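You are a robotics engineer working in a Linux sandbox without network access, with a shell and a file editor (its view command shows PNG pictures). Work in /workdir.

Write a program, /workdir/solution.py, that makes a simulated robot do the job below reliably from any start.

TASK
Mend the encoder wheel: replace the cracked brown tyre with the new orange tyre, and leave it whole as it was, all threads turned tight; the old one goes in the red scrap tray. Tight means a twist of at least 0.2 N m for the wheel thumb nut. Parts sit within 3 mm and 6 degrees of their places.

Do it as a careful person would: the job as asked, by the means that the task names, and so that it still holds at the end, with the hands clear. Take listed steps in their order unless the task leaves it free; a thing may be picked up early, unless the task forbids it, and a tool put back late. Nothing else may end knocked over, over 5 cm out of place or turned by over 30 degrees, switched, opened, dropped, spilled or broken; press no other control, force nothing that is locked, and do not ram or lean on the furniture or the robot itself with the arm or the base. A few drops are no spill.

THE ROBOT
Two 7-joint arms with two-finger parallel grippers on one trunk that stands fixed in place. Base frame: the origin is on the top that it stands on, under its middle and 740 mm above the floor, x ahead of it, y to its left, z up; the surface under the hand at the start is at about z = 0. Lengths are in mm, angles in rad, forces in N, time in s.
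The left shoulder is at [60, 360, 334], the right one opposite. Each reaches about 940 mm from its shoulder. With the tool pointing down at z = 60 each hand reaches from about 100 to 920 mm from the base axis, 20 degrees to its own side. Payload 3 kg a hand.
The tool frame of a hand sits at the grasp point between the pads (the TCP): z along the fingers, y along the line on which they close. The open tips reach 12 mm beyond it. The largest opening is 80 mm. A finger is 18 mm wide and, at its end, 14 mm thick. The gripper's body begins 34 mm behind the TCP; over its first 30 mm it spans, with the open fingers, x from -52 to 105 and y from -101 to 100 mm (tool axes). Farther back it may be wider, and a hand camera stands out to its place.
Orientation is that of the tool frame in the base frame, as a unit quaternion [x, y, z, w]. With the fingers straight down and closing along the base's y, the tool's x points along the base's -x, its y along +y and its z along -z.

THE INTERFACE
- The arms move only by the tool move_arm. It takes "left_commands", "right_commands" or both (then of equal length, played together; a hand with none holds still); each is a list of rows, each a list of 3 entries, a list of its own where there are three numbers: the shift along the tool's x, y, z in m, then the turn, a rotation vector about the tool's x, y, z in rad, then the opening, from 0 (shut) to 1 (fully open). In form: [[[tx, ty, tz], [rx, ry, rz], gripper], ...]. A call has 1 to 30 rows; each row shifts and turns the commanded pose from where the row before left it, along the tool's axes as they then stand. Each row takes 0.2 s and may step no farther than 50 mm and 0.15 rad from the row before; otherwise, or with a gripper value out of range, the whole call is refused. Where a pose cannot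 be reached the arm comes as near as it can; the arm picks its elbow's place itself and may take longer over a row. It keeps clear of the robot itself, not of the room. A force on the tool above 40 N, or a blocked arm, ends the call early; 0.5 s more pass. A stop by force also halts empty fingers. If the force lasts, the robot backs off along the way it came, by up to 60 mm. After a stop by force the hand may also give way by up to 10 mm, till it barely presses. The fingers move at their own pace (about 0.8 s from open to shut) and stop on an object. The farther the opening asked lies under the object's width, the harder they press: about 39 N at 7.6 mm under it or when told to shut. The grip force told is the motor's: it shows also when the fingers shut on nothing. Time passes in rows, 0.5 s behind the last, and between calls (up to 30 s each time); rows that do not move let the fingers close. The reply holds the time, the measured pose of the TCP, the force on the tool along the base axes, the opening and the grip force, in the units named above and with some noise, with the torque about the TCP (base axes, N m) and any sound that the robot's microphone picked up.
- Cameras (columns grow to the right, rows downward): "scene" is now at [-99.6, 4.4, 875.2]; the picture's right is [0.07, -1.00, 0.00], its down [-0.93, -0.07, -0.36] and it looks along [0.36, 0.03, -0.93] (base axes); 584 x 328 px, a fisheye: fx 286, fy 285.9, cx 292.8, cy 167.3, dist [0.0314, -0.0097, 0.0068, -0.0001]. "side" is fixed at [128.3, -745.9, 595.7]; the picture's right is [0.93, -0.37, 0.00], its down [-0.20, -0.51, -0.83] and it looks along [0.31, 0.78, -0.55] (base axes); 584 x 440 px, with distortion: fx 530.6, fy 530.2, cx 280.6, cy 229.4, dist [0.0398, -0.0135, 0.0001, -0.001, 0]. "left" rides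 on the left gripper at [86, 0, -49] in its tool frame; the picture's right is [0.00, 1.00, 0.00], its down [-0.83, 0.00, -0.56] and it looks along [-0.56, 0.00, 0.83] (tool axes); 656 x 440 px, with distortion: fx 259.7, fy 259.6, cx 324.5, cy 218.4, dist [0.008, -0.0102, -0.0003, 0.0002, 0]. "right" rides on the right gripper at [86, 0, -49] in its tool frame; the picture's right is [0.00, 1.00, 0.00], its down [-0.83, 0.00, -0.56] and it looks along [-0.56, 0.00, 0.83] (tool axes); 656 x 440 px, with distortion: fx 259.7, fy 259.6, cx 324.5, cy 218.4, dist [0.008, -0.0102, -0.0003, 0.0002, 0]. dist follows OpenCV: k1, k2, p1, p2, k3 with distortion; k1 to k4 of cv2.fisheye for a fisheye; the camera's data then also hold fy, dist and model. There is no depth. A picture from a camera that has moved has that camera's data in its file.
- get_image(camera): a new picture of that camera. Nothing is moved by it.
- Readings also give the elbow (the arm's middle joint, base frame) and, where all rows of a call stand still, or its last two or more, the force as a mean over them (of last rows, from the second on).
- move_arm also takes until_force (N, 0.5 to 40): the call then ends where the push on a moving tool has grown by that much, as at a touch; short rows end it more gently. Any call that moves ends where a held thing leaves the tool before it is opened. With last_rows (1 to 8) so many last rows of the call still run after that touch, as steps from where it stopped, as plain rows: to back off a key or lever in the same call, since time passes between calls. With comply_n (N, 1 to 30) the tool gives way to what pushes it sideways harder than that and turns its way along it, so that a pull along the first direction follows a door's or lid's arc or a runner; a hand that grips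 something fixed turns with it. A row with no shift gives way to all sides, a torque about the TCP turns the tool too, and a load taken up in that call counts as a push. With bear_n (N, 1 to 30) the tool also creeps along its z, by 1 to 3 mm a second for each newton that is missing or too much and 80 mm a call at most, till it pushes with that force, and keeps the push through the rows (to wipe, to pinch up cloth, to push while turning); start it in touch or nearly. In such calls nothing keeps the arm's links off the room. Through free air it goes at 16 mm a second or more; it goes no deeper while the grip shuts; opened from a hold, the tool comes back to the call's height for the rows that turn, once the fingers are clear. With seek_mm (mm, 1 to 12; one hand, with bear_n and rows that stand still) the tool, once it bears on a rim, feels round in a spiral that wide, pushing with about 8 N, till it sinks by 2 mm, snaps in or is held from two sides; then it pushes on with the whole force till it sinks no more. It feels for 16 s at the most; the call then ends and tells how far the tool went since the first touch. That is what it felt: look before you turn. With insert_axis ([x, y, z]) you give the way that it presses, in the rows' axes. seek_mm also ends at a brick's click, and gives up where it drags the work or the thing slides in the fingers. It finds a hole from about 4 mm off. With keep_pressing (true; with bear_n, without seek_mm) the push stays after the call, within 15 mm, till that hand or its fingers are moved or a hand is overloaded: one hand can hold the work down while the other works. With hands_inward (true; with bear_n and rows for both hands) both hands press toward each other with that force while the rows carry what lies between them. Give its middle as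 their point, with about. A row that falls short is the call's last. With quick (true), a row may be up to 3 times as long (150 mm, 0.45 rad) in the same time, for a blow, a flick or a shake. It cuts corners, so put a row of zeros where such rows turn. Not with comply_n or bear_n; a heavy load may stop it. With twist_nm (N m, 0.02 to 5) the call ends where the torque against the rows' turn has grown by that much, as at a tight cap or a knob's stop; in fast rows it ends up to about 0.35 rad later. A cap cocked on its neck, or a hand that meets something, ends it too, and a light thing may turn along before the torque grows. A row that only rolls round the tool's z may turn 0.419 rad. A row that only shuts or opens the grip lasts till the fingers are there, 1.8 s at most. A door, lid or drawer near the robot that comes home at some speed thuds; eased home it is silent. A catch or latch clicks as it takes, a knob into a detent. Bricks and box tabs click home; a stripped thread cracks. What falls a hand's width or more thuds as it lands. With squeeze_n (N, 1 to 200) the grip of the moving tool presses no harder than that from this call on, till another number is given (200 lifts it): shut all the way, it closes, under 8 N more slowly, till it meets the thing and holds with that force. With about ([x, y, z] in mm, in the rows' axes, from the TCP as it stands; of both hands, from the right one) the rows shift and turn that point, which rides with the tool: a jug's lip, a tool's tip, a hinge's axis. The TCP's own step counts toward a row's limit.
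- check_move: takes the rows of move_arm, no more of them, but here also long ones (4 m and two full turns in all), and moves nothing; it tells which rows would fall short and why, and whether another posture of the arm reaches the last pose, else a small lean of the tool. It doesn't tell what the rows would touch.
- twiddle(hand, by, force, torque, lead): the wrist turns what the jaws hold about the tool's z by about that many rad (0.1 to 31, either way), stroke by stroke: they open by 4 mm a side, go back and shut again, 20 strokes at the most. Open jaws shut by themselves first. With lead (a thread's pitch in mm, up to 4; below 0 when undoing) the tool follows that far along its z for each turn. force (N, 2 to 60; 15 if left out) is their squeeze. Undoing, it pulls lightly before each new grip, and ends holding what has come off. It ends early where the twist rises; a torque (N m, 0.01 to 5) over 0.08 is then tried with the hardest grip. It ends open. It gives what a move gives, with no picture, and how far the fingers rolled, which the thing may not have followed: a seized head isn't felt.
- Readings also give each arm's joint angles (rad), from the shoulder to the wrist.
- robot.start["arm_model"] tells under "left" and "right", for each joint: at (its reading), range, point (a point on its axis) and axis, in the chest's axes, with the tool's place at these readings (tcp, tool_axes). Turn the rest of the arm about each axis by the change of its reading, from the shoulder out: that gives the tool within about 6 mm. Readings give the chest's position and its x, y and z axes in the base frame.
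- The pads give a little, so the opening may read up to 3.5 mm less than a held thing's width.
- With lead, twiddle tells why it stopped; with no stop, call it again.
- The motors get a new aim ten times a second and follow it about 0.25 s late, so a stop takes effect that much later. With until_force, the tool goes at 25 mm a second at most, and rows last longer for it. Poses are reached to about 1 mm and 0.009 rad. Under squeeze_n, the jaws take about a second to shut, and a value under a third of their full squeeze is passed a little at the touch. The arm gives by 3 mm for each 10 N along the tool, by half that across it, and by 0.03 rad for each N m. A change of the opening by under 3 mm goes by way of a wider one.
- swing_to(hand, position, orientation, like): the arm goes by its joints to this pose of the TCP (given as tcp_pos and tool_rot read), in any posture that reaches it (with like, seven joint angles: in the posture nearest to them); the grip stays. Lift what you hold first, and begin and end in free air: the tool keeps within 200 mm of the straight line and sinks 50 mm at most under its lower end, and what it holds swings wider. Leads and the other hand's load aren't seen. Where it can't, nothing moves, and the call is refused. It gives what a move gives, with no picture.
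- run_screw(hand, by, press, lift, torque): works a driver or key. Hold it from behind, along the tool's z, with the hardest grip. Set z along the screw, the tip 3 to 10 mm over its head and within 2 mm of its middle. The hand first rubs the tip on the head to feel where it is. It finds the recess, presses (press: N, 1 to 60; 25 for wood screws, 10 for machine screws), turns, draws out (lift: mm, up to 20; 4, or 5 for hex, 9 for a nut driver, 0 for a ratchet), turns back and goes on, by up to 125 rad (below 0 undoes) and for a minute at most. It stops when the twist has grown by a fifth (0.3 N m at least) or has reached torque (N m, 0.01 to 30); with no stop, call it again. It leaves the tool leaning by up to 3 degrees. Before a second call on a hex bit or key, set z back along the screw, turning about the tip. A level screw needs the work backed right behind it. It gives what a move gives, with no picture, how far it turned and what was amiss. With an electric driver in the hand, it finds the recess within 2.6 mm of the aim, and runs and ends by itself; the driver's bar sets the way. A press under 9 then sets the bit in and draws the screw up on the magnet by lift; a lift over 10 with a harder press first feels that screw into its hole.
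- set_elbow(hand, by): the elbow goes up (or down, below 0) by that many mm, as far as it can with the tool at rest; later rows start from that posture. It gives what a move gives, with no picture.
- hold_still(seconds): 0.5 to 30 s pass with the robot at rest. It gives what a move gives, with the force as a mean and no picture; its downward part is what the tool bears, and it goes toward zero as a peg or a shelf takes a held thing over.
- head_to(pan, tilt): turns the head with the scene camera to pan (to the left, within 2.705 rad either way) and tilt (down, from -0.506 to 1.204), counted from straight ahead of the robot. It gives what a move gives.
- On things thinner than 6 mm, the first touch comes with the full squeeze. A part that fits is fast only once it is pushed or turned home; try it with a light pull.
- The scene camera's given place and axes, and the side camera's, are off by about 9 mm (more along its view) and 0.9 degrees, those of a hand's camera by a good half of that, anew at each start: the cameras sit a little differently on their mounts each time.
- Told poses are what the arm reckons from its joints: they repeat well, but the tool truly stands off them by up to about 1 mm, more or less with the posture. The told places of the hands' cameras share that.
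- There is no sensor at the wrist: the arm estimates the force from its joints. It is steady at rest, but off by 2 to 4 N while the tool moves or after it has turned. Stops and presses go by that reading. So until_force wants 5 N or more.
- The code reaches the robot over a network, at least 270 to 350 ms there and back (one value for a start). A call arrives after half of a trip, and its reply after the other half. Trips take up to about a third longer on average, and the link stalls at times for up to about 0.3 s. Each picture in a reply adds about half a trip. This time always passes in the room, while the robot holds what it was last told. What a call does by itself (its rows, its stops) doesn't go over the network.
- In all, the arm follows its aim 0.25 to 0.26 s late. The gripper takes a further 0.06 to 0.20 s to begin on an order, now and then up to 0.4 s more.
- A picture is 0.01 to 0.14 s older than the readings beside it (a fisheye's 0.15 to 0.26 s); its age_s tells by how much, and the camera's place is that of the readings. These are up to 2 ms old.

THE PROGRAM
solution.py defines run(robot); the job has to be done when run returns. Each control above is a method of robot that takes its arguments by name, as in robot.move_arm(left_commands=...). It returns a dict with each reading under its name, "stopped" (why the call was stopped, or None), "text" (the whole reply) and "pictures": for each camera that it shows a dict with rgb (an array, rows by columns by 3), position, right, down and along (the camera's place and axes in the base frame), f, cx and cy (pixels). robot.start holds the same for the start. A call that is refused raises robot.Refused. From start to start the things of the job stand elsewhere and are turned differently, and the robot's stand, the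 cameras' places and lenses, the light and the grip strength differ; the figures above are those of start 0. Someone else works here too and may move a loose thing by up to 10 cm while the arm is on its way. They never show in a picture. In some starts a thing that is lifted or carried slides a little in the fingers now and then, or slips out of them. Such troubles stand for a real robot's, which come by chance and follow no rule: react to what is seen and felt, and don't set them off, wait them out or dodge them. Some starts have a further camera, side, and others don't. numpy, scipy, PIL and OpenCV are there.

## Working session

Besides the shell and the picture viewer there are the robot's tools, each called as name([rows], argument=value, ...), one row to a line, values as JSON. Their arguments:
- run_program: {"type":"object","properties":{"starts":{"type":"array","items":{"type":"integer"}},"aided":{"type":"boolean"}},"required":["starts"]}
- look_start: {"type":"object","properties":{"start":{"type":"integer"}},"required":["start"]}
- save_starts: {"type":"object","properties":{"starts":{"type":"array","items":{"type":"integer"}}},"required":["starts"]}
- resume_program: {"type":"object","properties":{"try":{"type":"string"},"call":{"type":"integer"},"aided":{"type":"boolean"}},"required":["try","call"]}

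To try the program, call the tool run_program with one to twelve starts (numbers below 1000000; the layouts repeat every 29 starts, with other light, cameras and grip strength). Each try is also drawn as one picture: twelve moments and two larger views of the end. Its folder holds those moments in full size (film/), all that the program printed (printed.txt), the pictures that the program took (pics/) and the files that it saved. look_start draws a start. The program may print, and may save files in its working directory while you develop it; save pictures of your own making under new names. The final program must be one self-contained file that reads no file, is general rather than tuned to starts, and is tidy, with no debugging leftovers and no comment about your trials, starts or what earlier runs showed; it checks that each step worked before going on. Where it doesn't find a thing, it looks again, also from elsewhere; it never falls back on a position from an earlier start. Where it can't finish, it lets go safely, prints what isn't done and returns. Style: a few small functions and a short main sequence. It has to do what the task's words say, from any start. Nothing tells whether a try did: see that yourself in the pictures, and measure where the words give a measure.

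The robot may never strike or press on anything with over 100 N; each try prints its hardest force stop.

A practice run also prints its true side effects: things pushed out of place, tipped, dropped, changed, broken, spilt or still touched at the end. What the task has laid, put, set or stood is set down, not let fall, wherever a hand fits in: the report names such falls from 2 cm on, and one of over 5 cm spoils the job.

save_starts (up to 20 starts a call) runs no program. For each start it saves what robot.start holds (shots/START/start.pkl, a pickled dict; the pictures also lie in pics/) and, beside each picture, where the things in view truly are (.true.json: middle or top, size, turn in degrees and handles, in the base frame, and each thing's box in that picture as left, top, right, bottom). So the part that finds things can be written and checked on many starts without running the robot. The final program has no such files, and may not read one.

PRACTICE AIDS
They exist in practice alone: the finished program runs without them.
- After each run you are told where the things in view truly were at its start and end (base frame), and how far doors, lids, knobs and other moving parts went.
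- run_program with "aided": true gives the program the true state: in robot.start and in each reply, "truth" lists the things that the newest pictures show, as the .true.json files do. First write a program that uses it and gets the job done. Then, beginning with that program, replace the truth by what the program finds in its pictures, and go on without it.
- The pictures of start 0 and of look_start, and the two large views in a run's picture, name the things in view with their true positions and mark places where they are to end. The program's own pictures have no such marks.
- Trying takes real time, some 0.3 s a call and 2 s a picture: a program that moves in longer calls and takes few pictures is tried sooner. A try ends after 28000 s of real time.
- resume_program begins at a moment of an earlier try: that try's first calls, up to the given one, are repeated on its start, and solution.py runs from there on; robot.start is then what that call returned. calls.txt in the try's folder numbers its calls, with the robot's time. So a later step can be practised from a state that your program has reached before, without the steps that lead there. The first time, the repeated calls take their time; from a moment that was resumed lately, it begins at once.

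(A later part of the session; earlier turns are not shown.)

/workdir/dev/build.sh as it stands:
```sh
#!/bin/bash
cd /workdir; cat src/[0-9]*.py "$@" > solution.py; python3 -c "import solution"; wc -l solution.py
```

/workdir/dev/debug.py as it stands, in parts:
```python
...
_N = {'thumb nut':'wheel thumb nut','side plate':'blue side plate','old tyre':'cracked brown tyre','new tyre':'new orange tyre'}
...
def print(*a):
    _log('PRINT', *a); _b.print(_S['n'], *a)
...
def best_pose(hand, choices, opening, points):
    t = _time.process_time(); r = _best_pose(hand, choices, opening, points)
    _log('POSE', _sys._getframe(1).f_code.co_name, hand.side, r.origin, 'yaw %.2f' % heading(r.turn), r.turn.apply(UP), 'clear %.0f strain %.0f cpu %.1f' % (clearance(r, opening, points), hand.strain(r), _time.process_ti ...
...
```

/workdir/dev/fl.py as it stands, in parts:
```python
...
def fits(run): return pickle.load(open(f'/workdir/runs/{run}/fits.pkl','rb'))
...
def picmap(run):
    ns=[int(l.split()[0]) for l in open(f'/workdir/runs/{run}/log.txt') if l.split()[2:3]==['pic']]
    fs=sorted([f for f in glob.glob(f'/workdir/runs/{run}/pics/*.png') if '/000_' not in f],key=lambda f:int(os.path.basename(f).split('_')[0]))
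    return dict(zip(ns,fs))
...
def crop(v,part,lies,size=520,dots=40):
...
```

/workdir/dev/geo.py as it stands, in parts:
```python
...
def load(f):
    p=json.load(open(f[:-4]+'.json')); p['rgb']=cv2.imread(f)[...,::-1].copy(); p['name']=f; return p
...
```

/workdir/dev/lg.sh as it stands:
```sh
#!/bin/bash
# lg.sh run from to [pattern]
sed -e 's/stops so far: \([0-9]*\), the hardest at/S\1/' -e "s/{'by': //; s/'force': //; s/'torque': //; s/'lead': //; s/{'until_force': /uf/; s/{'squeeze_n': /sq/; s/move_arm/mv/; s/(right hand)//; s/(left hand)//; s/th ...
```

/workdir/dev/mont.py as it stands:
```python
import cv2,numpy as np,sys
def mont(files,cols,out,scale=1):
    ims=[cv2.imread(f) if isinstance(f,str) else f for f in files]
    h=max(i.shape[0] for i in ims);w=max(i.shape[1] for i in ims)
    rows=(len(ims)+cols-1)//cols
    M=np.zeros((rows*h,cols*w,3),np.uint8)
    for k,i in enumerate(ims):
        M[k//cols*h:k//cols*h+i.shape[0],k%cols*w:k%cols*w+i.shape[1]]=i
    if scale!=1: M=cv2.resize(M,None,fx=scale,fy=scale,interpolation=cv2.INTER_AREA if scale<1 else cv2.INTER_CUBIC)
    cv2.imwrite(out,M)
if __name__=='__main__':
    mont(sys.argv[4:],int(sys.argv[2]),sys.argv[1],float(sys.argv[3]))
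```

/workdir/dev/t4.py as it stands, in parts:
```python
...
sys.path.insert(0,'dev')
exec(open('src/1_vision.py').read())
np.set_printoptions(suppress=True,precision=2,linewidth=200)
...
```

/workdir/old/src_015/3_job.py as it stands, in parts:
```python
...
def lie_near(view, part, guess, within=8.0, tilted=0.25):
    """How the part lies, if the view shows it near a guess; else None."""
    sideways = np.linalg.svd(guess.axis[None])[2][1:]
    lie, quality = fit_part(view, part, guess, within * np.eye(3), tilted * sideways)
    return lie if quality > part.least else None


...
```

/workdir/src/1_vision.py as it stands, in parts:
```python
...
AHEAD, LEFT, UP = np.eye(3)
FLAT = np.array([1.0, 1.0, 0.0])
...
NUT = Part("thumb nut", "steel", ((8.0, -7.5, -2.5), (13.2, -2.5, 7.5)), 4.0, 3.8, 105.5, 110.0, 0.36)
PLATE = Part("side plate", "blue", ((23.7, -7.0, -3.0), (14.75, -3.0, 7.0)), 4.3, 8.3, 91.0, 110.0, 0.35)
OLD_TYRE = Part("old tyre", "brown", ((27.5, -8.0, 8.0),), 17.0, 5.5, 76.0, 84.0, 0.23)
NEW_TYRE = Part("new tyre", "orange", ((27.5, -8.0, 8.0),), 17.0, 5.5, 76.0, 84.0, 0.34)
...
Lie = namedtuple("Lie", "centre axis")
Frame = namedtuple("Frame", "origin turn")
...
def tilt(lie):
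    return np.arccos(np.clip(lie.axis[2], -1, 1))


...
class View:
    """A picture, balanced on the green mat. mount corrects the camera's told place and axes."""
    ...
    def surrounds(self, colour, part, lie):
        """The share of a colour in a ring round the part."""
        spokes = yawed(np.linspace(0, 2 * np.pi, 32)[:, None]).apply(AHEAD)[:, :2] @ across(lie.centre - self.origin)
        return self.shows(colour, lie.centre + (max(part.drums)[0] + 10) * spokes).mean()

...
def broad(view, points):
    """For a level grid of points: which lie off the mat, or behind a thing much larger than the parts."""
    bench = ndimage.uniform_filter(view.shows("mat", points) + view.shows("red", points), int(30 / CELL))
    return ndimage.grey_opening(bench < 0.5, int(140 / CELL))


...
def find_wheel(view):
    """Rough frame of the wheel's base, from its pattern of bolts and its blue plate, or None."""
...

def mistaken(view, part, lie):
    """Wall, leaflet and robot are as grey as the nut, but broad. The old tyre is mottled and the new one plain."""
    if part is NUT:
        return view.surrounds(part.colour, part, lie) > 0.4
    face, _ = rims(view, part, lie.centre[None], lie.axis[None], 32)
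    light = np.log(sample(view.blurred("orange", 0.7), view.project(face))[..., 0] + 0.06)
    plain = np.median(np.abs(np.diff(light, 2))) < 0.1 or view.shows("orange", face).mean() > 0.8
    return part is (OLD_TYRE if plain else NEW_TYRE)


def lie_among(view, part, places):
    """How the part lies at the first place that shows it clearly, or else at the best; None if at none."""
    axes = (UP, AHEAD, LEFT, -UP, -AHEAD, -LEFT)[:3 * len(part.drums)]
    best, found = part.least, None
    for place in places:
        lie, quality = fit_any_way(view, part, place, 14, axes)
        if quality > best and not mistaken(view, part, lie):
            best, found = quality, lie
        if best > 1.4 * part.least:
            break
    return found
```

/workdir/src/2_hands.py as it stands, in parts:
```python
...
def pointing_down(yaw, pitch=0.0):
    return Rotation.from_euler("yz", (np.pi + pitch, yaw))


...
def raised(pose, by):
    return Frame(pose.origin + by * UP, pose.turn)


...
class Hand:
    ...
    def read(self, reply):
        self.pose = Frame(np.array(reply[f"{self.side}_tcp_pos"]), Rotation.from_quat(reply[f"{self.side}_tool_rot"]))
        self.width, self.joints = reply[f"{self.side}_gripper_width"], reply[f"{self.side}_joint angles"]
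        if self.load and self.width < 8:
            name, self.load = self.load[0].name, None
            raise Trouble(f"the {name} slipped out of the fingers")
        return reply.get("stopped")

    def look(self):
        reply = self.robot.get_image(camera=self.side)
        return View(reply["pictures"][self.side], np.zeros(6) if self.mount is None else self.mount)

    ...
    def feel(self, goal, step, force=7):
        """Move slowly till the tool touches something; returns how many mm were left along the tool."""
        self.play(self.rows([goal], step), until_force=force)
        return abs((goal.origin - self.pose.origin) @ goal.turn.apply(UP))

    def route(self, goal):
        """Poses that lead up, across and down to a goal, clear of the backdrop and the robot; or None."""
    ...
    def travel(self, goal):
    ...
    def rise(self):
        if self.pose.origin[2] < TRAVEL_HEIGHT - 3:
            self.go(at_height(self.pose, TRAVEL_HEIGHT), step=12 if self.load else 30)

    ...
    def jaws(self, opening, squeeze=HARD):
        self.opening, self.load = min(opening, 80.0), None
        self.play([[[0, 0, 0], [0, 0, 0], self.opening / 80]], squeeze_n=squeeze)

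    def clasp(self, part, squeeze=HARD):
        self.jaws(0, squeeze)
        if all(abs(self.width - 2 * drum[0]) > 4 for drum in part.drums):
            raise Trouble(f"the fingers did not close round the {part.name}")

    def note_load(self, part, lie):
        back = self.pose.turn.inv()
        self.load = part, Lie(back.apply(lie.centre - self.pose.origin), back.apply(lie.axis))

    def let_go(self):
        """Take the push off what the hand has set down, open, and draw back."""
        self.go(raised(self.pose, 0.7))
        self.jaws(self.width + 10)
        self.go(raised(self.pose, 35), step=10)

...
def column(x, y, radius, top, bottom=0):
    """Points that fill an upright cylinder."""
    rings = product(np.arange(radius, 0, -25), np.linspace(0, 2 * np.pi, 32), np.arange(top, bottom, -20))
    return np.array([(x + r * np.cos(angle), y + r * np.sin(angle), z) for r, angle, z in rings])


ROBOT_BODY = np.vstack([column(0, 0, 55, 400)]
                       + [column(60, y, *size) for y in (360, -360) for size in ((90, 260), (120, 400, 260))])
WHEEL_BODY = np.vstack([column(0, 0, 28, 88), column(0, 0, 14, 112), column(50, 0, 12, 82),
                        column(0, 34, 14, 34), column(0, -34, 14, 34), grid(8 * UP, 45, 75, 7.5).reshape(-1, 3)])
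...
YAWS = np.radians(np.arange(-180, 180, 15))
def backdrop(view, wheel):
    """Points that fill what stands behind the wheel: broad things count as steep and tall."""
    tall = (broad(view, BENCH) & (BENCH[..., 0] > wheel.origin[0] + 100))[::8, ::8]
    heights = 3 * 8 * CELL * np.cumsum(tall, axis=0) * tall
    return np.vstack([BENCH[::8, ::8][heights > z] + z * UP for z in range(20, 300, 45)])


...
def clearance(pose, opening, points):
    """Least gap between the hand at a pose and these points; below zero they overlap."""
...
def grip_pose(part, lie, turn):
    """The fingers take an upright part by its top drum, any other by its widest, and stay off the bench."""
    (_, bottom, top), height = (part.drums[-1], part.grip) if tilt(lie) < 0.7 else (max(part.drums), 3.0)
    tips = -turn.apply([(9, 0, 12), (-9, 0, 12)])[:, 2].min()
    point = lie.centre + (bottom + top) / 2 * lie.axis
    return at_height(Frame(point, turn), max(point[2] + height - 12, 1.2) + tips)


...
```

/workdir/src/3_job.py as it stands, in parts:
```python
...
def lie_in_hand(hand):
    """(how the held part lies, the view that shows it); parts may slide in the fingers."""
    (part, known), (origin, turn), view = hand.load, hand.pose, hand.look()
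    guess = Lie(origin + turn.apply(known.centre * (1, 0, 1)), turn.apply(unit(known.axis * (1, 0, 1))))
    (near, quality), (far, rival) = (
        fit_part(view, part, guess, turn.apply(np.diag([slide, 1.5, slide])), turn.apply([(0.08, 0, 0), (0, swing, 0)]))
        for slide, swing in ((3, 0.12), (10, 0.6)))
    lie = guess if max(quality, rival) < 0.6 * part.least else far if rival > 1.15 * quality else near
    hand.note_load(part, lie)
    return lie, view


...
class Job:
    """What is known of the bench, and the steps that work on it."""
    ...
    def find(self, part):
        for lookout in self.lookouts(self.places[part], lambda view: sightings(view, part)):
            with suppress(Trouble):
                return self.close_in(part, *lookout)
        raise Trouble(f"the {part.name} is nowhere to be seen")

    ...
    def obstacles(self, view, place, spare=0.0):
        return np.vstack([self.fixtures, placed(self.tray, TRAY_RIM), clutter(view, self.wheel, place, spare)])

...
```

```bash
cd /workdir && cat > dev/n8.py <<'E'
exec(open('/workdir/dev/fl.py').read().split("if __name__")[0])
from collections import defaultdict
for run in ['048_start490']:
    F=fits(run)['fits']; ims=[]
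    for r in F:
        q=r['q']*(1 if abs(r['lie'][1][2])==1 else 0.8)
        if r['part']=='thumb nut' and 'among' in r['who'] and q>0.36 and r['n']>130:
            v=view(run,r); l=Lie(*r['lie']); print(r['n'],l.centre.round(),'%.2f'%q,'%.2f'%v.surrounds('steel',NUT,l))
            im=crop(v,PLATE._replace(drums=((30,0,0),)),[l],size=200,dots=2); ims.append(im)
S=[]
for f in sorted(glob.glob('/workdir/runs/0[34]*/fits.pkl')):
    run=f.split('/')[3]
    if run=='048_start490': continue
    by=defaultdict(list)
    for r in fits(run)['fits']:
        if r['part']=='thumb nut' and 'among' in r['who']: by[r['n']].append(r)
    for n,rs in by.items():
        r=max(rs,key=lambda r:r['q']*(1 if abs(r['lie'][1][2])==1 else 0.8))
        if r['q']>0.4: S.append((float(view(run,r).surrounds('steel',NUT,Lie(*r['lie']))),run,n,r['lie'][0].round()))
S.sort(key=lambda s:-s[0]); print(len(S),*S[:6],sep='\n')
E
python3 dev/n8.py
cat > dev/onrim.py <<'E'


# ================= development: stand the nut on its rim =================
_bring0 = Job.bring
_O = {'n': 0}
def _br0(self, part, *a):
    _bring0(self, part, *a)
    _O['n'] += 1
    if _O['n'] == 1:
        rng = np.random.default_rng(int(self.robot.start['pictures']['scene']['rgb'].sum()))
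        lie, view = self.find(NUT); hand = self.hand
        if tilt(lie) > 0.3: return
        around = self.obstacles(view, lie.centre, 25)
        for k in range(60):
            yaw = rng.uniform(-np.pi, np.pi)
            pose = grip_pose(NUT, lie, pointing_down(yaw, -0.6))
            turn = pointing_down(yaw + rng.uniform(-2, 2), 0.95)
            goal = Frame(lie.centre * FLAT + 13.5 * UP - turn.apply(pose.turn.inv().apply(lie.centre - pose.origin)), turn)
            if min(clearance(p, 44, around) for p in (pose, goal)) > 8 and hand.route(pose) and hand.route(goal): break
        hand.jaws(44); hand.travel(raised(pose, 45)); hand.feel(pose, 4); hand.clasp(NUT); hand.note_load(NUT, lie)
        hand.rise(); hand.travel(raised(goal, 20)); hand.feel(raised(goal, -2), 1); hand.let_go()
        print('STOOD', goal.origin.round())
        _bring0(self, part, *a)
Job.bring = _br0
_find = Job.find
def _fi(self, part):
    lie, view = _find(self, part)
    t = [t for t in view.picture['_truth'] if t['name'] == _N[part.name]]
    if part is NUT: print('FOUND', lie.centre.round(), lie.axis.round(2), 'TRUE', t and (t[0]['centre'], t[0]['tilt']))
    return lie, view
Job.find = _fi
E
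dev/build.sh dev/debug.py dev/onrim.py
```

```text
142 [ 395. -157.   29.] 0.40 0.26
142 [ 395. -157.   29.] 0.36 0.26
142 [ 423. -191.   -5.] 0.41 0.35
142 [ 497. -279.   -1.] 0.38 0.44
142 [ 463. -245.   29.] 0.41 0.33
142 [ 463. -245.   29.] 0.41 0.33
142 [ 466. -245.   29.] 0.41 0.29
142 [ 497. -279.   -5.] 0.41 0.43
142 [ 497. -279.   -5.] 0.45 0.43
166 [-30. 272.  27.] 0.38 0.44
166 [-39. 301.   4.] 0.38 0.48
182 [-30. 271.  28.] 0.36 0.65
182 [-58. 273.  29.] 0.36 0.62
936 [-59. 290.  12.] 0.37 0.31
936 [-67. 290.  12.] 0.39 0.28
936 [-65. 290.  12.] 0.37 0.29
936 [-47. 274.  26.] 0.41 0.31
936 [-41. 264.  36.] 0.37 0.34
936 [-47. 282.  23.] 0.37 0.36
936 [-45. 273.  30.] 0.42 0.33
936 [160. 365.  27.] 0.37 0.12
1135 [-16. 301.  -5.] 0.38 0.66
1135 [-22. 281.  15.] 0.37 0.66
1135 [ 24. 513.  23.] 0.39 0.39
1135 [ 20. 513.  24.] 0.38 0.38
1607 [-61. 290.  13.] 0.40 0.62
1607 [-36. 267.  44.] 0.40 0.62
1607 [-58. 289.  23.] 0.39 0.63
1607 [-47. 274.  34.] 0.40 0.59
1607 [-53. 281.  30.] 0.38 0.68
1607 [-47. 278.  28.] 0.39 0.65
1607 [-46. 276.  28.] 0.38 0.64
1607 [-64. 300.  16.] 0.36 0.63
1607 [-71. 305.  -1.] 0.43 0.63
1607 [-43. 293.   7.] 0.38 0.66
1607 [-62. 296.  22.] 0.39 0.67
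1607 [-57. 287.  24.] 0.41 0.58
1607 [-71. 305.   1.] 0.41 0.63
1607 [-52. 284.  23.] 0.39 0.66
1607 [-51. 284.  21.] 0.38 0.64
1607 [  7. 263.  29.] 0.41 0.66
1607 [ -4. 277.  16.] 0.38 0.66
1607 [196. 110.  14.] 0.37 0.28
1635 [-77. 321.  -1.] 0.38 0.56
1635 [-68. 322.  -9.] 0.38 0.61
1635 [-72. 313.   1.] 0.36 0.56
1635 [-74. 311.   2.] 0.37 0.56
1635 [-77. 302.  14.] 0.36 0.59
1635 [187.  55. 102.] 0.37 0.25
1635 [187.  61. 102.] 0.37 0.23
223
(0.557373046875, '033_start230', 53, array([ 643., -169.,   29.]))
(0.5537109375, '033_start230', 36, array([ 643., -169.,   29.]))
(0.208984375, '033_start203', 433, array([268., -50., 107.]))
(0.1875, '033_start203', 37, array([268., -50., 107.]))
(0.1875, '033_start210', 35, array([268., -50., 106.]))
(0.1875, '033_start210', 463, array([269., -50., 106.]))
1254 solution.py
```

```bash
cd /workdir && python3 - <<'E'
p='src/1_vision.py'; s=open(p).read()
def rep(a,b):
    global s
    assert s.count(a)==1,a
    s=s.replace(a,b)
rep('''def mistaken(view, part, lie):
    """Wall, leaflet and robot are as grey as the nut, but broad. The old tyre is mottled and the new one plain."""
    if part is NUT:
        return view.surrounds(part.colour, part, lie) > 0.4
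''','''def doubt(view, part, lie):
    """What speaks against a fit: more grey round the nut, a plain old tyre or a mottled new one."""
    if part is NUT:
        return max(view.surrounds(part.colour, part, lie) - 0.2, 0)
''')
rep('''    return part is (OLD_TYRE if plain else NEW_TYRE)''','''    return float(part is (OLD_TYRE if plain else NEW_TYRE))''')
rep('''        if quality > best and not mistaken(view, part, lie):
''','''        quality -= doubt(view, part, lie)
        if quality > best:
''')
open(p,'w').write(s)
p='src/2_hands.py'; s=open(p).read()
rep('''ROBOT_BODY = np.vstack([column(0, 0, 55, 400)]
                       + [column(60, y, *size) for y in (360, -360) for size in ((90, 260), (120, 400, 260))])
''','''ROBOT_BODY = np.vstack([column(0, 0, 55, 400), column(-10, 360, 90, 60), column(-10, -360, 90, 60)]
                       + [column(60, y, *size) for y in (360, -360) for size in ((90, 260), (120, 400, 260))])
''')
open(p,'w').write(s)
E
dev/build.sh dev/debug.py dev/onrim.py
```

```text
1255 solution.py
```

run_program(starts=[490,1,5,14,230,21], aided=true)

```text
start 490: the program ran to its end; ended at 324 s after 178 calls; force stops 1, the hardest at 49 N; side effects: none; picture: runs/049_start490/film.png
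truly, at the start (base frame, mm): new orange tyre middle [152.0, 264.0, 8.0], turned -99.0 degrees; blue side plate middle [170.0, 50.0, 91.0], turned -90.0 degrees; wheel thumb nut middle [170.0, 50.0, 105.0], turned -90.0 degrees; cracked brown tyre middle [170.0, 50.0, 76.0], turned -90.0 degrees; scrap top [220.0, -185.0, 4.0], turned -90.0 degrees; leaflet middle [483.0, 49.0, 133.0], turned -91.0 degrees; red scrap tray middle [220.0, -185.0, 14.0], turned -90.0 degrees; smooth black tyre middle [285.0, 250.0, 8.0], turned -90.0 degrees
truly, at the end (base frame, mm): new orange tyre middle [152.0, 264.0, 8.0], turned -99.0 degrees; blue side plate middle [169.0, 50.0, 91.0], turned -91.0 degrees; wheel thumb nut middle [275.0, -51.0, 8.0], turned -118.0 degrees; cracked brown tyre middle [170.0, 50.0, 76.0], turned -90.0 degrees; scrap top [220.0, -185.0, 4.0], turned -90.0 degrees; red scrap tray middle [220.0, -185.0, 14.0], turned -90.0 degrees; leaflet middle [483.0, 49.0, 133.0], turned -91.0 degrees; smooth black tyre middle [285.0, 250.0, 8.0], turned -90.0 degrees; plunger needle middle [195.0, -460.0, 29.0], turned -90.0 degrees; core tube middle [265.0, -465.0, 26.0], turned -90.0 degrees; small blue seal middle [122.0, -445.0, 4.0], turned -90.0 degrees
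37 FOUND [168.  50. 107.] [0. 0. 1.] TRUE ([170.0, 50.0, 105.0], 0)
136 FOUND [283. 123.  12.] [0. 0. 1.] TRUE ([285.0, 123.0, 8.0], 0)
138 FOUND [283. 123.  12.] [0. 0. 1.] TRUE ([285.0, 123.0, 8.0], 0)
150 Stopped: the right hand did not get to [273. 123.  34.]: stopped in row 1 (right hand): the force on the tool passed its limit at 49 N (the readings are from after the stop); the commanded pose is now the measured one. Not done: unscrew the thumb nut; take off the side plate; put the old tyre in the tray; put on the new tyre; put back the side plate; screw the thumb nut tight; see that the old tyre is still in the tray; move the hands clear

start 1: the program ran to its end; ended at 1595 s after 701 calls; force stops 0; side effects: none; picture: runs/049_start1/film.png
truly, at the start (base frame, mm): new orange tyre middle [270.0, 131.0, 8.0], turned -165.0 degrees; blue side plate middle [270.0, -150.0, 91.0], turned -90.0 degrees; wheel thumb nut middle [270.0, -150.0, 105.0], turned -90.0 degrees; cracked brown tyre middle [270.0, -150.0, 76.0], turned -90.0 degrees; scrap top [374.0, -74.0, 4.0], turned -91.0 degrees; leaflet middle [548.0, -183.0, 133.0], turned -90.0 degrees; smooth black tyre middle [385.0, 50.0, 8.0], turned -90.0 degrees; red scrap tray middle [374.0, -74.0, 14.0], turned -91.0 degrees
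truly, at the end (base frame, mm): new orange tyre middle [270.0, -150.0, 76.0], turned -166.0 degrees; blue side plate middle [270.0, -150.0, 91.0], turned -54.0 degrees; wheel thumb nut middle [270.0, -150.0, 105.0], turned -178.0 degrees; cracked brown tyre middle [387.0, -74.0, 12.0], turned -90.0 degrees; scrap top [374.0, -74.0, 4.0], turned -91.0 degrees
36 FOUND [ 268. -150.  107.] [0. 0. 1.] TRUE ([270.0, -150.0, 105.0], 0)
129 Trouble: the thumb nut slipped out of the fingers
135 FOUND [259.  -2.  11.] [0. 0. 1.] TRUE ([258.0, -2.0, 8.0], 0)
137 FOUND [258.  -2.  10.] [0. 0. 1.] TRUE ([258.0, -2.0, 8.0], 0)
151 STOOD [249.  -1.  14.]
160 FOUND [257.  -6.  13.] [-0.98  0.19  0.  ] TRUE ([258.0, -7.0, 13.0], 90)
278 Trouble: the side plate slipped out of the fingers
296 Trouble: the side plate slipped out of the fingers
524 FOUND [258.  -6.  13.] [-0.98  0.2   0.  ] TRUE ([258.0, -7.0, 13.0], 90)
536 Trouble: the thumb nut is held aslant
558 FOUND [314. 110.  12.] [0. 0. 1.] TRUE ([313.0, 111.0, 8.0], 0)
681 FOUND [ 269. -150.  106.] [0. 0. 1.] TRUE ([270.0, -150.0, 105.0], 0)
701 The wheel has its new tyre, the nut is tight, and the old tyre is in the tray.

start 5: the program ran to its end; ended at 1072 s after 552 calls; force stops 0; side effects: none; picture: runs/049_start5/film.png
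truly, at the start (base frame, mm): new orange tyre middle [229.0, 256.0, 8.0], turned 67.0 degrees; blue side plate middle [220.0, 50.0, 91.0], turned -90.0 degrees; wheel thumb nut middle [220.0, 50.0, 105.0], turned -90.0 degrees; cracked brown tyre middle [220.0, 50.0, 76.0], turned -90.0 degrees; scrap top [270.0, -185.0, 4.0], turned -90.0 degrees; leaflet middle [506.0, -49.0, 133.0], turned -84.0 degrees; smooth black tyre middle [335.0, 250.0, 8.0], turned -90.0 degrees; red scrap tray middle [270.0, -185.0, 14.0], turned -90.0 degrees
truly, at the end (base frame, mm): new orange tyre middle [220.0, 50.0, 76.0], turned -85.0 degrees; blue side plate middle [220.0, 50.0, 91.0], turned -92.0 degrees; wheel thumb nut middle [220.0, 50.0, 105.0], turned 140.0 degrees; cracked brown tyre middle [267.0, -185.0, 12.0], turned -90.0 degrees; scrap top [270.0, -185.0, 4.0], turned -90.0 degrees
37 FOUND [219.  50. 107.] [0. 0. 1.] TRUE ([220.0, 50.0, 105.0], 0)
144 FOUND [305. 168.  12.] [0. 0. 1.] TRUE ([307.0, 168.0, 8.0], 0)
146 FOUND [305. 168.  12.] [0. 0. 1.] TRUE ([307.0, 168.0, 8.0], 0)
160 STOOD [313. 165.  14.]
166 FOUND [302. 173.  13.] [ 0.96 -0.29  0.  ] TRUE ([302.0, 173.0, 14.0], 90)
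341 FOUND [302. 173.  13.] [ 0.96 -0.29  0.  ] TRUE ([302.0, 173.0, 14.0], 90)
353 Trouble: the thumb nut is held aslant
365 Trouble: something is in the way of the thumb nut
378 Trouble: something is in the way of the thumb nut
393 Trouble: something is in the way of the thumb nut
413 FOUND [310. 162.  11.] [0. 0. 1.] TRUE ([310.0, 163.0, 8.0], 0)
526 FOUND [219.  49. 107.] [0. 0. 1.] TRUE ([220.0, 50.0, 105.0], 0)
552 The wheel has its new tyre, the nut is tight, and the old tyre is in the tray.

start 14: the program ran to its end; ended at 311 s after 150 calls; force stops 0; side effects: none; picture: runs/049_start14/film.png
truly, at the start (base frame, mm): new orange tyre middle [178.0, 125.0, 8.0], turned -176.0 degrees; blue side plate middle [270.0, 0.0, 91.0], turned -90.0 degrees; wheel thumb nut middle [270.0, 0.0, 105.0], turned -90.0 degrees; cracked brown tyre middle [270.0, 0.0, 76.0], turned -90.0 degrees; scrap top [320.0, -235.0, 4.0], turned -90.0 degrees; leaflet middle [539.0, -88.0, 133.0], turned -101.0 degrees; red scrap tray middle [320.0, -235.0, 14.0], turned -90.0 degrees; smooth black tyre middle [385.0, 200.0, 8.0], turned -90.0 degrees
truly, at the end (base frame, mm): new orange tyre middle [178.0, 125.0, 8.0], turned -176.0 degrees; blue side plate middle [270.0, 0.0, 91.0], turned -90.0 degrees; wheel thumb nut middle [283.0, 146.0, 8.0], turned -93.0 degrees; cracked brown tyre middle [270.0, 0.0, 76.0], turned -90.0 degrees; scrap top [320.0, -235.0, 4.0], turned -90.0 degrees; smooth black tyre middle [385.0, 200.0, 8.0], turned -90.0 degrees; leaflet middle [539.0, -88.0, 133.0], turned -101.0 degrees; red scrap tray middle [320.0, -235.0, 14.0], turned -90.0 degrees
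37 FOUND [269.   0. 107.] [0. 0. 1.] TRUE ([270.0, 0.0, 105.0], 0)
138 FOUND [282. 145.  10.] [0. 0. 1.] TRUE ([283.0, 145.0, 8.0], 0)
140 FOUND [282. 145.  10.] [0. 0. 1.] TRUE ([283.0, 145.0, 8.0], 0)
148 Stopped: the thumb nut slipped out of the fingers. Not done: unscrew the thumb nut; take off the side plate; put the old tyre in the tray; put on the new tyre; put back the side plate; screw the thumb nut tight; see that the old tyre is still in the tray; move the hands clear

start 230: the program ran to its end; ended at 345 s after 171 calls; force stops 0; side effects: none; picture: runs/049_start230/film.png
truly, at the start (base frame, mm): new orange tyre middle [292.0, 269.0, 8.0], turned -3.0 degrees; blue side plate middle [270.0, 50.0, 91.0], turned -90.0 degrees; wheel thumb nut middle [270.0, 50.0, 105.0], turned -90.0 degrees; cracked brown tyre middle [270.0, 50.0, 76.0], turned -90.0 degrees; scrap top [320.0, -185.0, 4.0], turned -90.0 degrees; leaflet middle [572.0, 92.0, 133.0], turned -87.0 degrees; red scrap tray middle [320.0, -185.0, 14.0], turned -90.0 degrees; smooth black tyre middle [385.0, 250.0, 8.0], turned -90.0 degrees
truly, at the end (base frame, mm): new orange tyre middle [292.0, 269.0, 8.0], turned -3.0 degrees; blue side plate middle [270.0, 50.0, 91.0], turned -90.0 degrees; wheel thumb nut middle [319.0, 186.0, 8.0], turned 104.0 degrees; cracked brown tyre middle [270.0, 50.0, 76.0], turned -90.0 degrees; scrap top [320.0, -185.0, 4.0], turned -90.0 degrees; smooth black tyre middle [385.0, 250.0, 8.0], turned -90.0 degrees; leaflet middle [572.0, 92.0, 133.0], turned -87.0 degrees; red scrap tray middle [320.0, -185.0, 14.0], turned -90.0 degrees
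38 FOUND [269.  50. 107.] [0. 0. 1.] TRUE ([270.0, 50.0, 105.0], 0)
142 FOUND [224. -82.  11.] [0. 0. 1.] TRUE ([226.0, -82.0, 8.0], 0)
144 FOUND [224. -82.  11.] [0. 0. 1.] TRUE ([226.0, -82.0, 8.0], 0)
155 Stopped: the right hand has no way to [222. -91.  34.]. Not done: unscrew the thumb nut; take off the side plate; put the old tyre in the tray; put on the new tyre; put back the side plate; screw the thumb nut tight; see that the old tyre is still in the tray; move the hands clear

start 21: the program ran to its end; ended at 317 s after 161 calls; force stops 0; side effects: none; picture: runs/049_start21/film.png
truly, at the start (base frame, mm): new orange tyre middle [218.0, 201.0, 8.0], turned 46.0 degrees; blue side plate middle [270.0, 50.0, 91.0], turned -90.0 degrees; wheel thumb nut middle [270.0, 50.0, 105.0], turned -90.0 degrees; cracked brown tyre middle [270.0, 50.0, 76.0], turned -90.0 degrees; scrap top [320.0, -185.0, 4.0], turned -90.0 degrees; leaflet middle [534.0, 15.0, 133.0], turned -91.0 degrees; red scrap tray middle [320.0, -185.0, 14.0], turned -90.0 degrees; smooth black tyre middle [385.0, 250.0, 8.0], turned -90.0 degrees; core tube middle [365.0, -465.0, 26.0], turned -90.0 degrees
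truly, at the end (base frame, mm): new orange tyre middle [218.0, 201.0, 8.0], turned 46.0 degrees; blue side plate middle [270.0, 50.0, 91.0], turned -90.0 degrees; wheel thumb nut middle [316.0, 190.0, 8.0], turned 14.0 degrees; cracked brown tyre middle [270.0, 50.0, 76.0], turned -90.0 degrees; scrap top [320.0, -185.0, 4.0], turned -90.0 degrees; smooth black tyre middle [385.0, 250.0, 8.0], turned -90.0 degrees; leaflet middle [534.0, 15.0, 133.0], turned -91.0 degrees; red scrap tray middle [320.0, -185.0, 14.0], turned -90.0 degrees
35 FOUND [269.  49. 107.] [0. 0. 1.] TRUE ([270.0, 50.0, 105.0], 0)
133 FOUND [316. 189.  12.] [0. 0. 1.] TRUE ([318.0, 190.0, 8.0], 0)
135 FOUND [316. 189.  12.] [0. 0. 1.] TRUE ([318.0, 190.0, 8.0], 0)
145 Stopped: the right hand has no way to [314. 198.  34.]. Not done: unscrew the thumb nut; take off the side plate; put the old tyre in the tray; put on the new tyre; put back the side plate; screw the thumb nut tight; see that the old tyre is still in the tray; move the hands clear
```

```bash
cd /workdir; W=210 dev/lg.sh 049_start5 342 413 'mv.*uf|PRINT|POSE (set|pick)|FIT.*in_hand|near.*90\.0.*q 0\.[3-9]|near.*q 0\.[3-9]'; echo; W=210 dev/lg.sh 049_start1 525 558 'mv.*uf|PRINT|POSE (set|pick)|FIT.*in_hand|near.*q 0\.[3-9]';  echo; W=250 dev/lg.sh 049_start490 146 150 'mv'
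```

```text
342 653 POSE pick_up right [304.81 172.42 18.92] yaw -0.26 [-0.42 0.11 -0.9 ] clear 5 strain 0 cpu 0.2
347 671 FIT fit_any_way<lie_near thumb nut [302.15 173.14 24.77] [ 61. -21.] DOWN q 0.36 TRUE [302, 173, 14] 90 72.0 err [ 0.1 0.1 10.8]
347 671 FIT fit_any_way<lie_near thumb nut [302.42 172.86 13.2 ] [ 74. -16.] DOWN q 0.48 TRUE [302, 173, 14] 90 72.0 err [ 0.4 -0.1 -0.8]
348 675 mv r 6 uf7} [304.9, 172.8, 40.9] yaw -0.26 [-0.42 0.11] w 44.0 g 0.0 F [1.1, 1.1, -3.6] Tz 0.14 j [0.6 0.7 0.5 2. 0.2 0.7 1.1] hardest press of base, trunk or arm so far: 40 N stops so far: 1
349 675 FIT fit_any_way<lie_near thumb nut [302.54 172.62 21.8 ] [ 61. -22.] DOWN q 0.33 TRUE [302, 173, 14] 90 72.0 err [ 0.5 -0.4 7.8]
349 675 FIT fit_any_way<lie_near thumb nut [303.31 173.01 13.2 ] [ 73. -17.] DOWN q 0.58 TRUE [302, 173, 14] 90 72.0 err [ 1.3 0. -0.8]
350 679 mv r 6 uf7} [305.7, 171.2, 18.5] yaw -0.25 [-0.42 0.11] w 44.0 g 0.0 F [-1.6, -1.9, 1.5] Tz -0.12 j [0.6 0.8 0.4 1.9 0.2 0.7 1.1] hardest press of base, trunk or arm so far: 40 N stops so far: 1
353 685 PRINT Trouble: the thumb nut is held aslant
358 688 POSE set_down right [266.25 193.58 13.21] yaw -2.09 [-0.24 -0.42 -0.88] clear 41 strain 0 cpu 0.1
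363 701 FIT <genexpr><lie_in_hand thumb nut [262.28 189.07 51.91] [-20. -37.] up q 0.07 TRUE [265, 191, 52] 36 -33.0 err [-2.7 -1.9 -0.1]
363 701 FIT <genexpr><lie_in_hand thumb nut [263.82 192.3 64.05] [-9. -9.] up q 0.28 TRUE [265, 191, 52] 36 -33.0 err [-1.2 1.3 12.1]
364 705 mv r 10 uf7} [268.4, 191.7, 16.6] yaw -2.09 [-0.24 -0.42] w 26.2 g 38.7 F [-0.1, -1.8, 0.9] Tz -0.07 j [ 0.5 1.1 0.8 1.5 -0.7 1.4 -2.6] hardest press of base, trunk or arm so far: 40 N stops so far: 1 s
365 706 mv r 18 uf7} [268.4, 191.7, 16.6] yaw -2.09 [-0.24 -0.42] w 26.2 g 39.0 F [0.7, 0.7, 2.4] Tz 0.0 j [ 0.6 1.1 0.8 1.5 -0.7 1.4 -2.6] hardest press of base, trunk or arm so far: 40 N stops so far: 1 stopp
365 706 PRINT Trouble: something is in the way of the thumb nut
372 720 POSE set_down right [267.03 188.76 1.95] yaw 2.62 [-0.42 0.24 -0.88] clear -5 strain 0 cpu 0.0
376 729 FIT <genexpr><lie_in_hand thumb nut [268.91 189.99 52.05] [-16. 9.] up q 0.36 TRUE [265, 190, 41] 34 -121.0 err [ 3.9 -0. 11. ]
376 729 FIT <genexpr><lie_in_hand thumb nut [254.6 195.7 52.88] [-14. 9.] up q 0.35 TRUE [265, 190, 41] 34 -121.0 err [-10.4 5.7 11.9]
377 733 mv r 7 uf7} [265.1, 188.9, 16.6] yaw 2.62 [-0.41 0.24] w 26.2 g 38.5 F [2.1, 0.7, 2.4] Tz -0.02 j [ 0.2 1. 0.9 2. -0.5 0.5 -1.3] hardest press of base, trunk or arm so far: 40 N stops so far: 1 stopped 
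378 734 mv r 17 uf7} [264.9, 188.9, 16.6] yaw 2.62 [-0.41 0.24] w 26.2 g 39.1 F [1.2, -1.8, 1] Tz 0.01 j [ 0.2 1. 0.9 2. -0.5 0.5 -1.3] hardest press of base, trunk or arm so far: 40 N stops so far: 1 stopped i
378 734 PRINT Trouble: something is in the way of the thumb nut
387 744 POSE set_down right [309.57 167.4 2.65] yaw -0.52 [ 0.42 -0.24 -0.88] clear -1 strain 21 cpu 0.1
391 751 FIT <genexpr><lie_in_hand thumb nut [304.28 169.24 53.75] [13. -7.] up q 0.34 TRUE [311, 166, 42] 34 58.0 err [-6.7 3.2 11.7]
391 751 FIT <genexpr><lie_in_hand thumb nut [302.49 169.79 53.91] [10. -8.] up q 0.34 TRUE [311, 166, 42] 34 58.0 err [-8.5 3.8 11.9]
392 755 mv r 8 uf7} [312.2, 164.8, 17] yaw -0.52 [ 0.42 -0.24] w 26.0 g 39.0 F [-0.1, 1.9, -0.5] Tz -0.25 j [ 1.8 0.8 -0.6 2. -0.1 0.6 1.9] hardest press of base, trunk or arm so far: 40 N stops so far: 1 stopp
393 757 mv r 19 uf7} [312.1, 164.8, 17] yaw -0.52 [ 0.42 -0.24] w 26.0 g 39.3 F [0.3, -1.3, 1.2] Tz 0.09 j [ 1.9 0.9 -0.7 2. 0. 0.6 1.9] hardest press of base, trunk or arm so far: 40 N stops so far: 1 stopped 
393 757 PRINT Trouble: something is in the way of the thumb nut
399 763 POSE set_down right [323.47 160.06 1.74] yaw -0.26 [ 0.46 -0.12 -0.88] clear -7 strain 0 cpu 0.1
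403 769 FIT <genexpr><lie_in_hand thumb nut [320.02 160.55 54.58] [ 9. -2.] up q 0.24 TRUE [325, 159, 41] 34 73.0 err [-5. 1.6 13.6]
403 769 FIT <genexpr><lie_in_hand thumb nut [329.39 159.03 54.23] [44. -8.] up q 0.28 TRUE [325, 159, 41] 34 73.0 err [ 4.4 0. 13.2]
404 773 mv r 8 uf7} [313.4, 161.8, 16.7] yaw -0.26 [ 0.46 -0.12] w 26.0 g 39.0 F [-1, -0.2, 1.3] Tz 0.02 j [ 1.9 0.8 -0.7 2.1 -0. 0.4 1.7] hardest press of base, trunk or arm so far: 40 N stops so far: 1 stoppe
405 774 mv r 17 uf7} [313.1, 161.4, 16.7] yaw -0.26 [ 0.46 -0.12] w 26.0 g 38.9 F [-1, -1.4, 0.4] Tz 0.13 j [ 1.9 0.8 -0.7 2.1 -0. 0.4 1.7] hardest press of base, trunk or arm so far: 40 N stops so far: 1 stopp
413 786 PRINT FOUND [310. 162. 11.] [0. 0. 1.] TRUE ([310, 163, 8], 0)

525 1222 POSE pick_up left [255.09 -5.81 19. ] yaw -0.26 [ 0.45 -0.12 -0.89] clear 5 strain 0 cpu 0.1
530 1243 FIT fit_any_way<lie_near thumb nut [252.08 -4.69 13.2 ] [ 76. -14.] DOWN q 0.45 TRUE [258, -7, 13] 90 -101.0 err [-5.9 2.3 0.2]
531 1246 mv l 6 uf7} [255, -5.6, 40.7] yaw -0.26 [ 0.44 -0.12] w 44.7 g 0.0 F [-1.7, -1.9, 1.3] Tz 0.18 j [-0.9 -0.7 2.2 2.8 -0.4 -0.3 1.5]
532 1246 FIT fit_any_way<lie_near thumb nut [249.43 -4.14 13.91] [ 78. -11.] DOWN q 0.44 TRUE [258, -7, 13] 90 -101.0 err [-8.6 2.9 0.9]
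533 1250 mv l 6 uf7} [251.8, -4.5, 19.7] yaw -0.26 [ 0.44 -0.12] w 44.7 g 0.0 F [2.2, 2.2, -0.7] Tz 0.02 j [-1. -0.7 2.2 2.7 -0.3 -0.3 1.5]
536 1256 PRINT Trouble: the thumb nut is held aslant
541 1259 POSE set_down left [315.87 115.92 6.8 ] yaw 1.05 [-0.39 -0.68 -0.62] clear 21 strain 0 cpu 0.1
545 1266 FIT <genexpr><lie_in_hand thumb nut [313.63 111.21 58.09] [4. 6.] DOWN q 0.59 TRUE [313, 111, 43] 9 45.0 err [ 0.6 0.2 15.1]
545 1266 FIT <genexpr><lie_in_hand thumb nut [311.89 110.17 49.01] [4. 7.] DOWN q 0.59 TRUE [313, 111, 43] 9 45.0 err [-1.1 -0.8 6. ]
546 1269 mv l 9 uf7} [315.4, 114.8, 16.6] yaw 1.05 [-0.4 -0.68] w 25.3 g 49.9 F [-0.6, 0.7, -0.5] Tz 0.11 j [-1.9 -0.6 2.4 2.6 1.6 1.3 0.1] stopped in row 9 : touch
547 1271 mv l 18 uf7} [315.6, 114.9, 16.3] yaw 1.05 [-0.4 -0.68] w 25.3 g 50.5 F [1.4, -0.3, -1.3] Tz -0.12 j [-1.9 -0.6 2.4 2.6 1.6 1.3 0.1] stopped in row 3 : touch
558 1296 PRINT FOUND [314. 110. 12.] [0. 0. 1.] TRUE ([313, 111, 8], 0)

146 288 mv r 11 [283.6, 122.8, 150.5] yaw -2.15 [-0.31 -0.47] w 26.0 g 45.5 F [-0.7, 1.1, -2.9] Tz -0.09 j [ 0.3 0.8 1. 1.7 -0.5 1.6 -2.6]
148 293 mv r 20 [273.3, 123.6, 150.9] yaw 3.14 [ 0.81 -0. ] w 26.0 g 44.7 F [-1.4, 3, -4.9] Tz -0.64 j [ 0.7 0.4 0.7 2.3 -1.5 1.2 -0.6]
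149 295 mv r 5 [277.3, 124.3, 39.6] yaw -3.14 [ 0.78 -0.03] w 26.0 g 45.8 F [6.6, 4.4, 15.9] Tz -0.08 j [ 0.8 0.7 0.6 2.2 -1.7 1.2 -0.5]
150 296 mv r 1 [277, 125.9, 41.5] yaw -3.14 [ 0.78 -0.01] w 26.0 g 45.1 F [1.2, 2.3, -4.5] Tz -0.56 j [ 0.8 0.7 0.6 2.2 -1.7 1.2 -0.5] S1 49 N stopped in row 1 : the force on the tool passed its limit at 49 N (the readings are from after the stop)
```

```bash
cd /workdir && grep -E "leant|blocked|passed its" runs/04[89]*/log.txt | cut -c1-420; n=$(grep -m1 -E "hardest press" runs/049_start5/log.txt | cut -d' ' -f1); W=230 dev/lg.sh 049_start5 $((n-8)) $((n+3)) 'mv|swing|PRINT|POSE|>>>'
```

```text
runs/049_start490/log.txt:150 296 move_arm r 1  [277.0, 125.9, 41.5] yaw -3.14 [ 0.78 -0.01] w 26.0 g 45.1 F [1.2, 2.3, -4.5] Tz -0.56 j [ 0.8  0.7  0.6  2.2 -1.7  1.2 -0.5] stops so far: 1, the hardest at 49 N stopped in row 1 (right hand): the force on the tool passed its limit at 49 N (the readings are from after the stop); the commanded pose is now the measured one
runs/049_start490/log.txt:150 296 PRINT Stopped: the right hand did not get to [273. 123.  34.]: stopped in row 1 (right hand): the force on the tool passed its limit at 49 N (the readings are from after the stop); the commanded pose is now the measured one. Not done: unscrew the thumb nut; take off the side plate; put the old tyre in the tray; put on the new tyre; put back the side plate; screw the thumb nut tight; 
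runs/049_start5/log.txt:156 331 move_arm r 5  [313.3, 165.2, 34.0] yaw -0.31 [-0.77  0.25] w 25.9 g 39.0 F [2.4, 2.2, 0.7] Tz 0.41 j [ 0.9  0.8 -0.   1.7  0.9  1.3  0.6] the right wrist leant on something, up to 8 N
runs/049_start5/log.txt:157 334 move_arm r 23 {'until_force': 7} [314.5, 168.8, 27.8] yaw -0.31 [-0.77  0.25] w 25.9 g 39.1 F [-2.2, -0.3, -2.0] Tz -0.23 j [ 0.9  0.8 -0.   1.7  0.9  1.2  0.6] the right wrist leant on something, up to 40 N hardest press of base, trunk or arm so far: 40 N stops so far: 1 stopped in row 13 (right hand): the arm was blocked (hand on something outside); the commanded pose is now the meas
runs/049_start5/log.txt:158 336 move_arm r 1  [314.6, 169.0, 27.8] yaw -0.31 [-0.77  0.25] w 25.9 g 38.8 F [-2.1, 0.0, -2.9] Tz -0.22 j [ 0.9  0.8 -0.   1.7  0.9  1.2  0.6] the right wrist leant on something, up to 5 N hardest press of base, trunk or arm so far: 40 N stops so far: 1
runs/049_start5/log.txt:159 337 move_arm r 1 {'squeeze_n': 200} [314.8, 169.2, 29.0] yaw -0.31 [-0.77  0.25] w 35.9 g 0.2 F [-2.3, 0.5, -2.2] Tz -0.17 j [ 0.9  0.8 -0.   1.7  0.9  1.2  0.6] the right wrist leant on something, up to 5 N hardest press of base, trunk or arm so far: 40 N stops so far: 1
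149 315 mv r 7 [304.7, 168.5, 150] yaw 0.22 [0.55 0.13] w 43.6 g 0.0 F [1.1, -0.9, -0.6] Tz -0.14 j [ 1.2 0.3 0. 2.2 -1.2 0.5 2. ]
150 316 mv r 4 [304.8, 168.2, 67.1] yaw 0.22 [0.55 0.13] w 43.6 g 0.1 F [2.1, -1.4, -0.5] Tz -0.02 j [ 1.6 0.6 -0.5 2.2 -1.1 0.3 2.1]
151 320 mv r 12 uf7} [304.1, 168.4, 20.8] yaw 0.23 [0.55 0.13] w 43.6 g 0.1 F [0.9, 0.2, -1.3] Tz -0.07 j [ 1.8 0.8 -0.7 2.1 -1. 0.1 2.1]
152 321 mv r 1 sq200} [304.2, 168.2, 20.7] yaw 0.23 [0.55 0.13] w 25.9 g 39.0 F [1.2, 1.5, 0.4] Tz -0.14 j [ 1.8 0.8 -0.7 2.1 -1. 0.1 2.1]
153 324 mv r 11 [304.8, 168, 149.8] yaw 0.23 [0.55 0.13] w 25.9 g 39.5 F [1.8, -0.5, -0.3] Tz -0.08 j [ 1.9 0.4 -0.8 2.3 -0.8 0.3 1.7]
155 329 mv r 17 [314, 165.5, 150] yaw -0.32 [-0.78 0.25] w 25.9 g 38.7 F [1.1, 2.3, -2.1] Tz 0.24 j [ 0.9 0.6 -0.1 1.8 0.9 1.4 0.7]
156 331 mv r 5 [313.3, 165.2, 34] yaw -0.31 [-0.77 0.25] w 25.9 g 39.0 F [2.4, 2.2, 0.7] Tz 0.41 j [ 0.9 0.8 -0. 1.7 0.9 1.3 0.6] the right wrist leant on something, up to 8 N
157 334 mv r 23 uf7} [314.5, 168.8, 27.8] yaw -0.31 [-0.77 0.25] w 25.9 g 39.1 F [-2.2, -0.3, -2] Tz -0.23 j [ 0.9 0.8 -0. 1.7 0.9 1.2 0.6] the right wrist leant on something, up to 40 N hardest press of base, trunk or arm so far:
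158 336 mv r 1 [314.6, 169, 27.8] yaw -0.31 [-0.77 0.25] w 25.9 g 38.8 F [-2.1, 0, -2.9] Tz -0.22 j [ 0.9 0.8 -0. 1.7 0.9 1.2 0.6] the right wrist leant on something, up to 5 N hardest press of base, trunk or arm so far: 40 N stop
159 337 mv r 1 sq200} [314.8, 169.2, 29] yaw -0.31 [-0.77 0.25] w 35.9 g 0.2 F [-2.3, 0.5, -2.2] Tz -0.17 j [ 0.9 0.8 -0. 1.7 0.9 1.2 0.6] the right wrist leant on something, up to 5 N hardest press of base, trunk or arm so far: 4
160 339 mv r 4 [314.7, 168.6, 63.2] yaw -0.31 [-0.77 0.25] w 35.9 g 0.0 F [-2.1, 1, -0.6] Tz -0.18 j [ 0.9 0.8 -0. 1.8 0.9 1.3 0.6] hardest press of base, trunk or arm so far: 40 N stops so far: 1
160 339 PRINT STOOD [313. 165. 14.]
160 339 >>> bring thumb nut
160 339 >>> free_hands
```

```bash
cd /workdir && cat > dev/n9.py <<'E'
exec(open('/workdir/dev/fl.py').read().split("if __name__")[0])
for run,w,p,yaw in (('049_start5',(220,50,0),(313.3,165.2,34),-0.31),('049_start490',(170,50,0),(277,124,40),3.14)):
    f=[f for f in picmap(run).values() if 'scene' in f][0]; v=View(load(f),np.zeros(6)); r=find_wheel(v); err=r.origin-w
    B=backdrop(v,r)-err; pose=Frame(np.array(p,float),pointing_down(yaw,0.95))
    print(run,'backdrop',clearance(pose,36,B),'wheel',clearance(pose,36,WHEEL_BODY+w),'robot',clearance(pose,36,ROBOT_BODY))
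    for P in (B,WHEEL_BODY+w):
        L=pose.turn.inv().apply(P-pose.origin); L=L[(L[:,2]<-30)&(L[:,2]>-330)]
        if len(L): print(L[np.argsort(np.hypot(L[:,0],L[:,1]))[:60:10]].round())
E
python3 dev/n9.py; grep -h "POSE \(set_down\|pick_up\)" runs/0[2-4]*/log.txt | grep -E " -0\.[67][0-9]*\] clear" | cut -c1-150
```

```text
049_start5 backdrop -47.80231993659909 wheel 10.283176748583443 robot 99.0
[[  -5.   -4. -293.]
 [  15.    2. -264.]
 [   2.   22. -205.]
 [ -26.   -9. -322.]
 [  10.  -29. -272.]
 [ -27.   22. -246.]]
[[  37. -115.  -30.]]
049_start490 backdrop 90.91655233318342 wheel -37.20935968655044 robot 14.516106023184918
[[ -21.   46. -111.]
 [ -37.   46. -100.]
 [   1.   62.  -71.]
 [  -8.   63.  -94.]
 [ -16.   62. -111.]
 [ -23.   62. -122.]]
240 413 POSE pick_up right [223.   397.5   19.28] yaw -0.26 [-0.62  0.17 -0.76] clear 14 strain 0 cpu 0.1
456 814 POSE pick_up right [431.95 -66.46  18.53] yaw -2.88 [ 0.76  0.2  -0.62] clear 0 strain 0 cpu 0.1
485 852 POSE set_down right [329.78   6.24  18.47] yaw -1.31 [-0.2   0.76 -0.62] clear -2 strain 28 cpu 0.0
541 1259 POSE set_down left [315.87 115.92   6.8 ] yaw 1.05 [-0.39 -0.68 -0.62] clear 21 strain 0 cpu 0.1
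```

```bash
cd /workdir && python3 - <<'E'
p='src/3_job.py'; s=open(p).read()
def rep(a,b):
    global s
    assert s.count(a)==1,a
    s=s.replace(a,b)
rep('''    """(how the held part lies, the view that shows it); parts may slide in the fingers."""
''','''    """(how the held part lies, the view that shows it). Parts may slide; aslant, the nut mirrors too much to tell."""
''')
rep('''    (near, quality), (far, rival) = (
''','''    if part is NUT and abs(known.axis[0]) > 0.6:
        return guess, view
    (near, quality), (far, rival) = (
''')
open(p,'w').write(s)
p='dev/onrim.py'; s=open(p).read()
a=s.index("        around = "); b=s.index("        _bring0(self, part, *a)\nJob")
s=s[:a]+'''        around = self.obstacles(view, lie.centre, 25)
        try:
            pose = best_pose(hand, [(rng.uniform(0, 5), grip_pose(NUT, Lie(lie.centre * FLAT + 8 * UP, UP), pointing_down(y, -0.6))) for y in YAWS], 44, around)
            hand.jaws(44); hand.travel(raised(pose, 45)); lie = lie_near(hand.look(), NUT, lie); lie = Lie(lie.centre * FLAT + 8 * UP, UP)
            pose = grip_pose(NUT, lie, pose.turn); hand.feel(pose, 4); hand.clasp(NUT); hand.note_load(NUT, lie); hand.rise()
            goal = best_pose(hand, [(rng.uniform(0, 5), Frame(lie.centre * FLAT + 13.5 * UP - pointing_down(y, 0.95).apply(hand.load[1].centre), pointing_down(y, 0.95))) for y in YAWS], 36, around)
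            hand.travel(raised(goal, 20)); hand.feel(raised(goal, -2), 1); hand.let_go()
            print('STOOD', goal.origin.round())
        except Trouble as t: print('HARNESS', t)
'''+s[b:]
open(p,'w').write(s)
E
awk 'length>120' src/*.py; dev/build.sh dev/debug.py dev/onrim.py
```

```text
1256 solution.py
```

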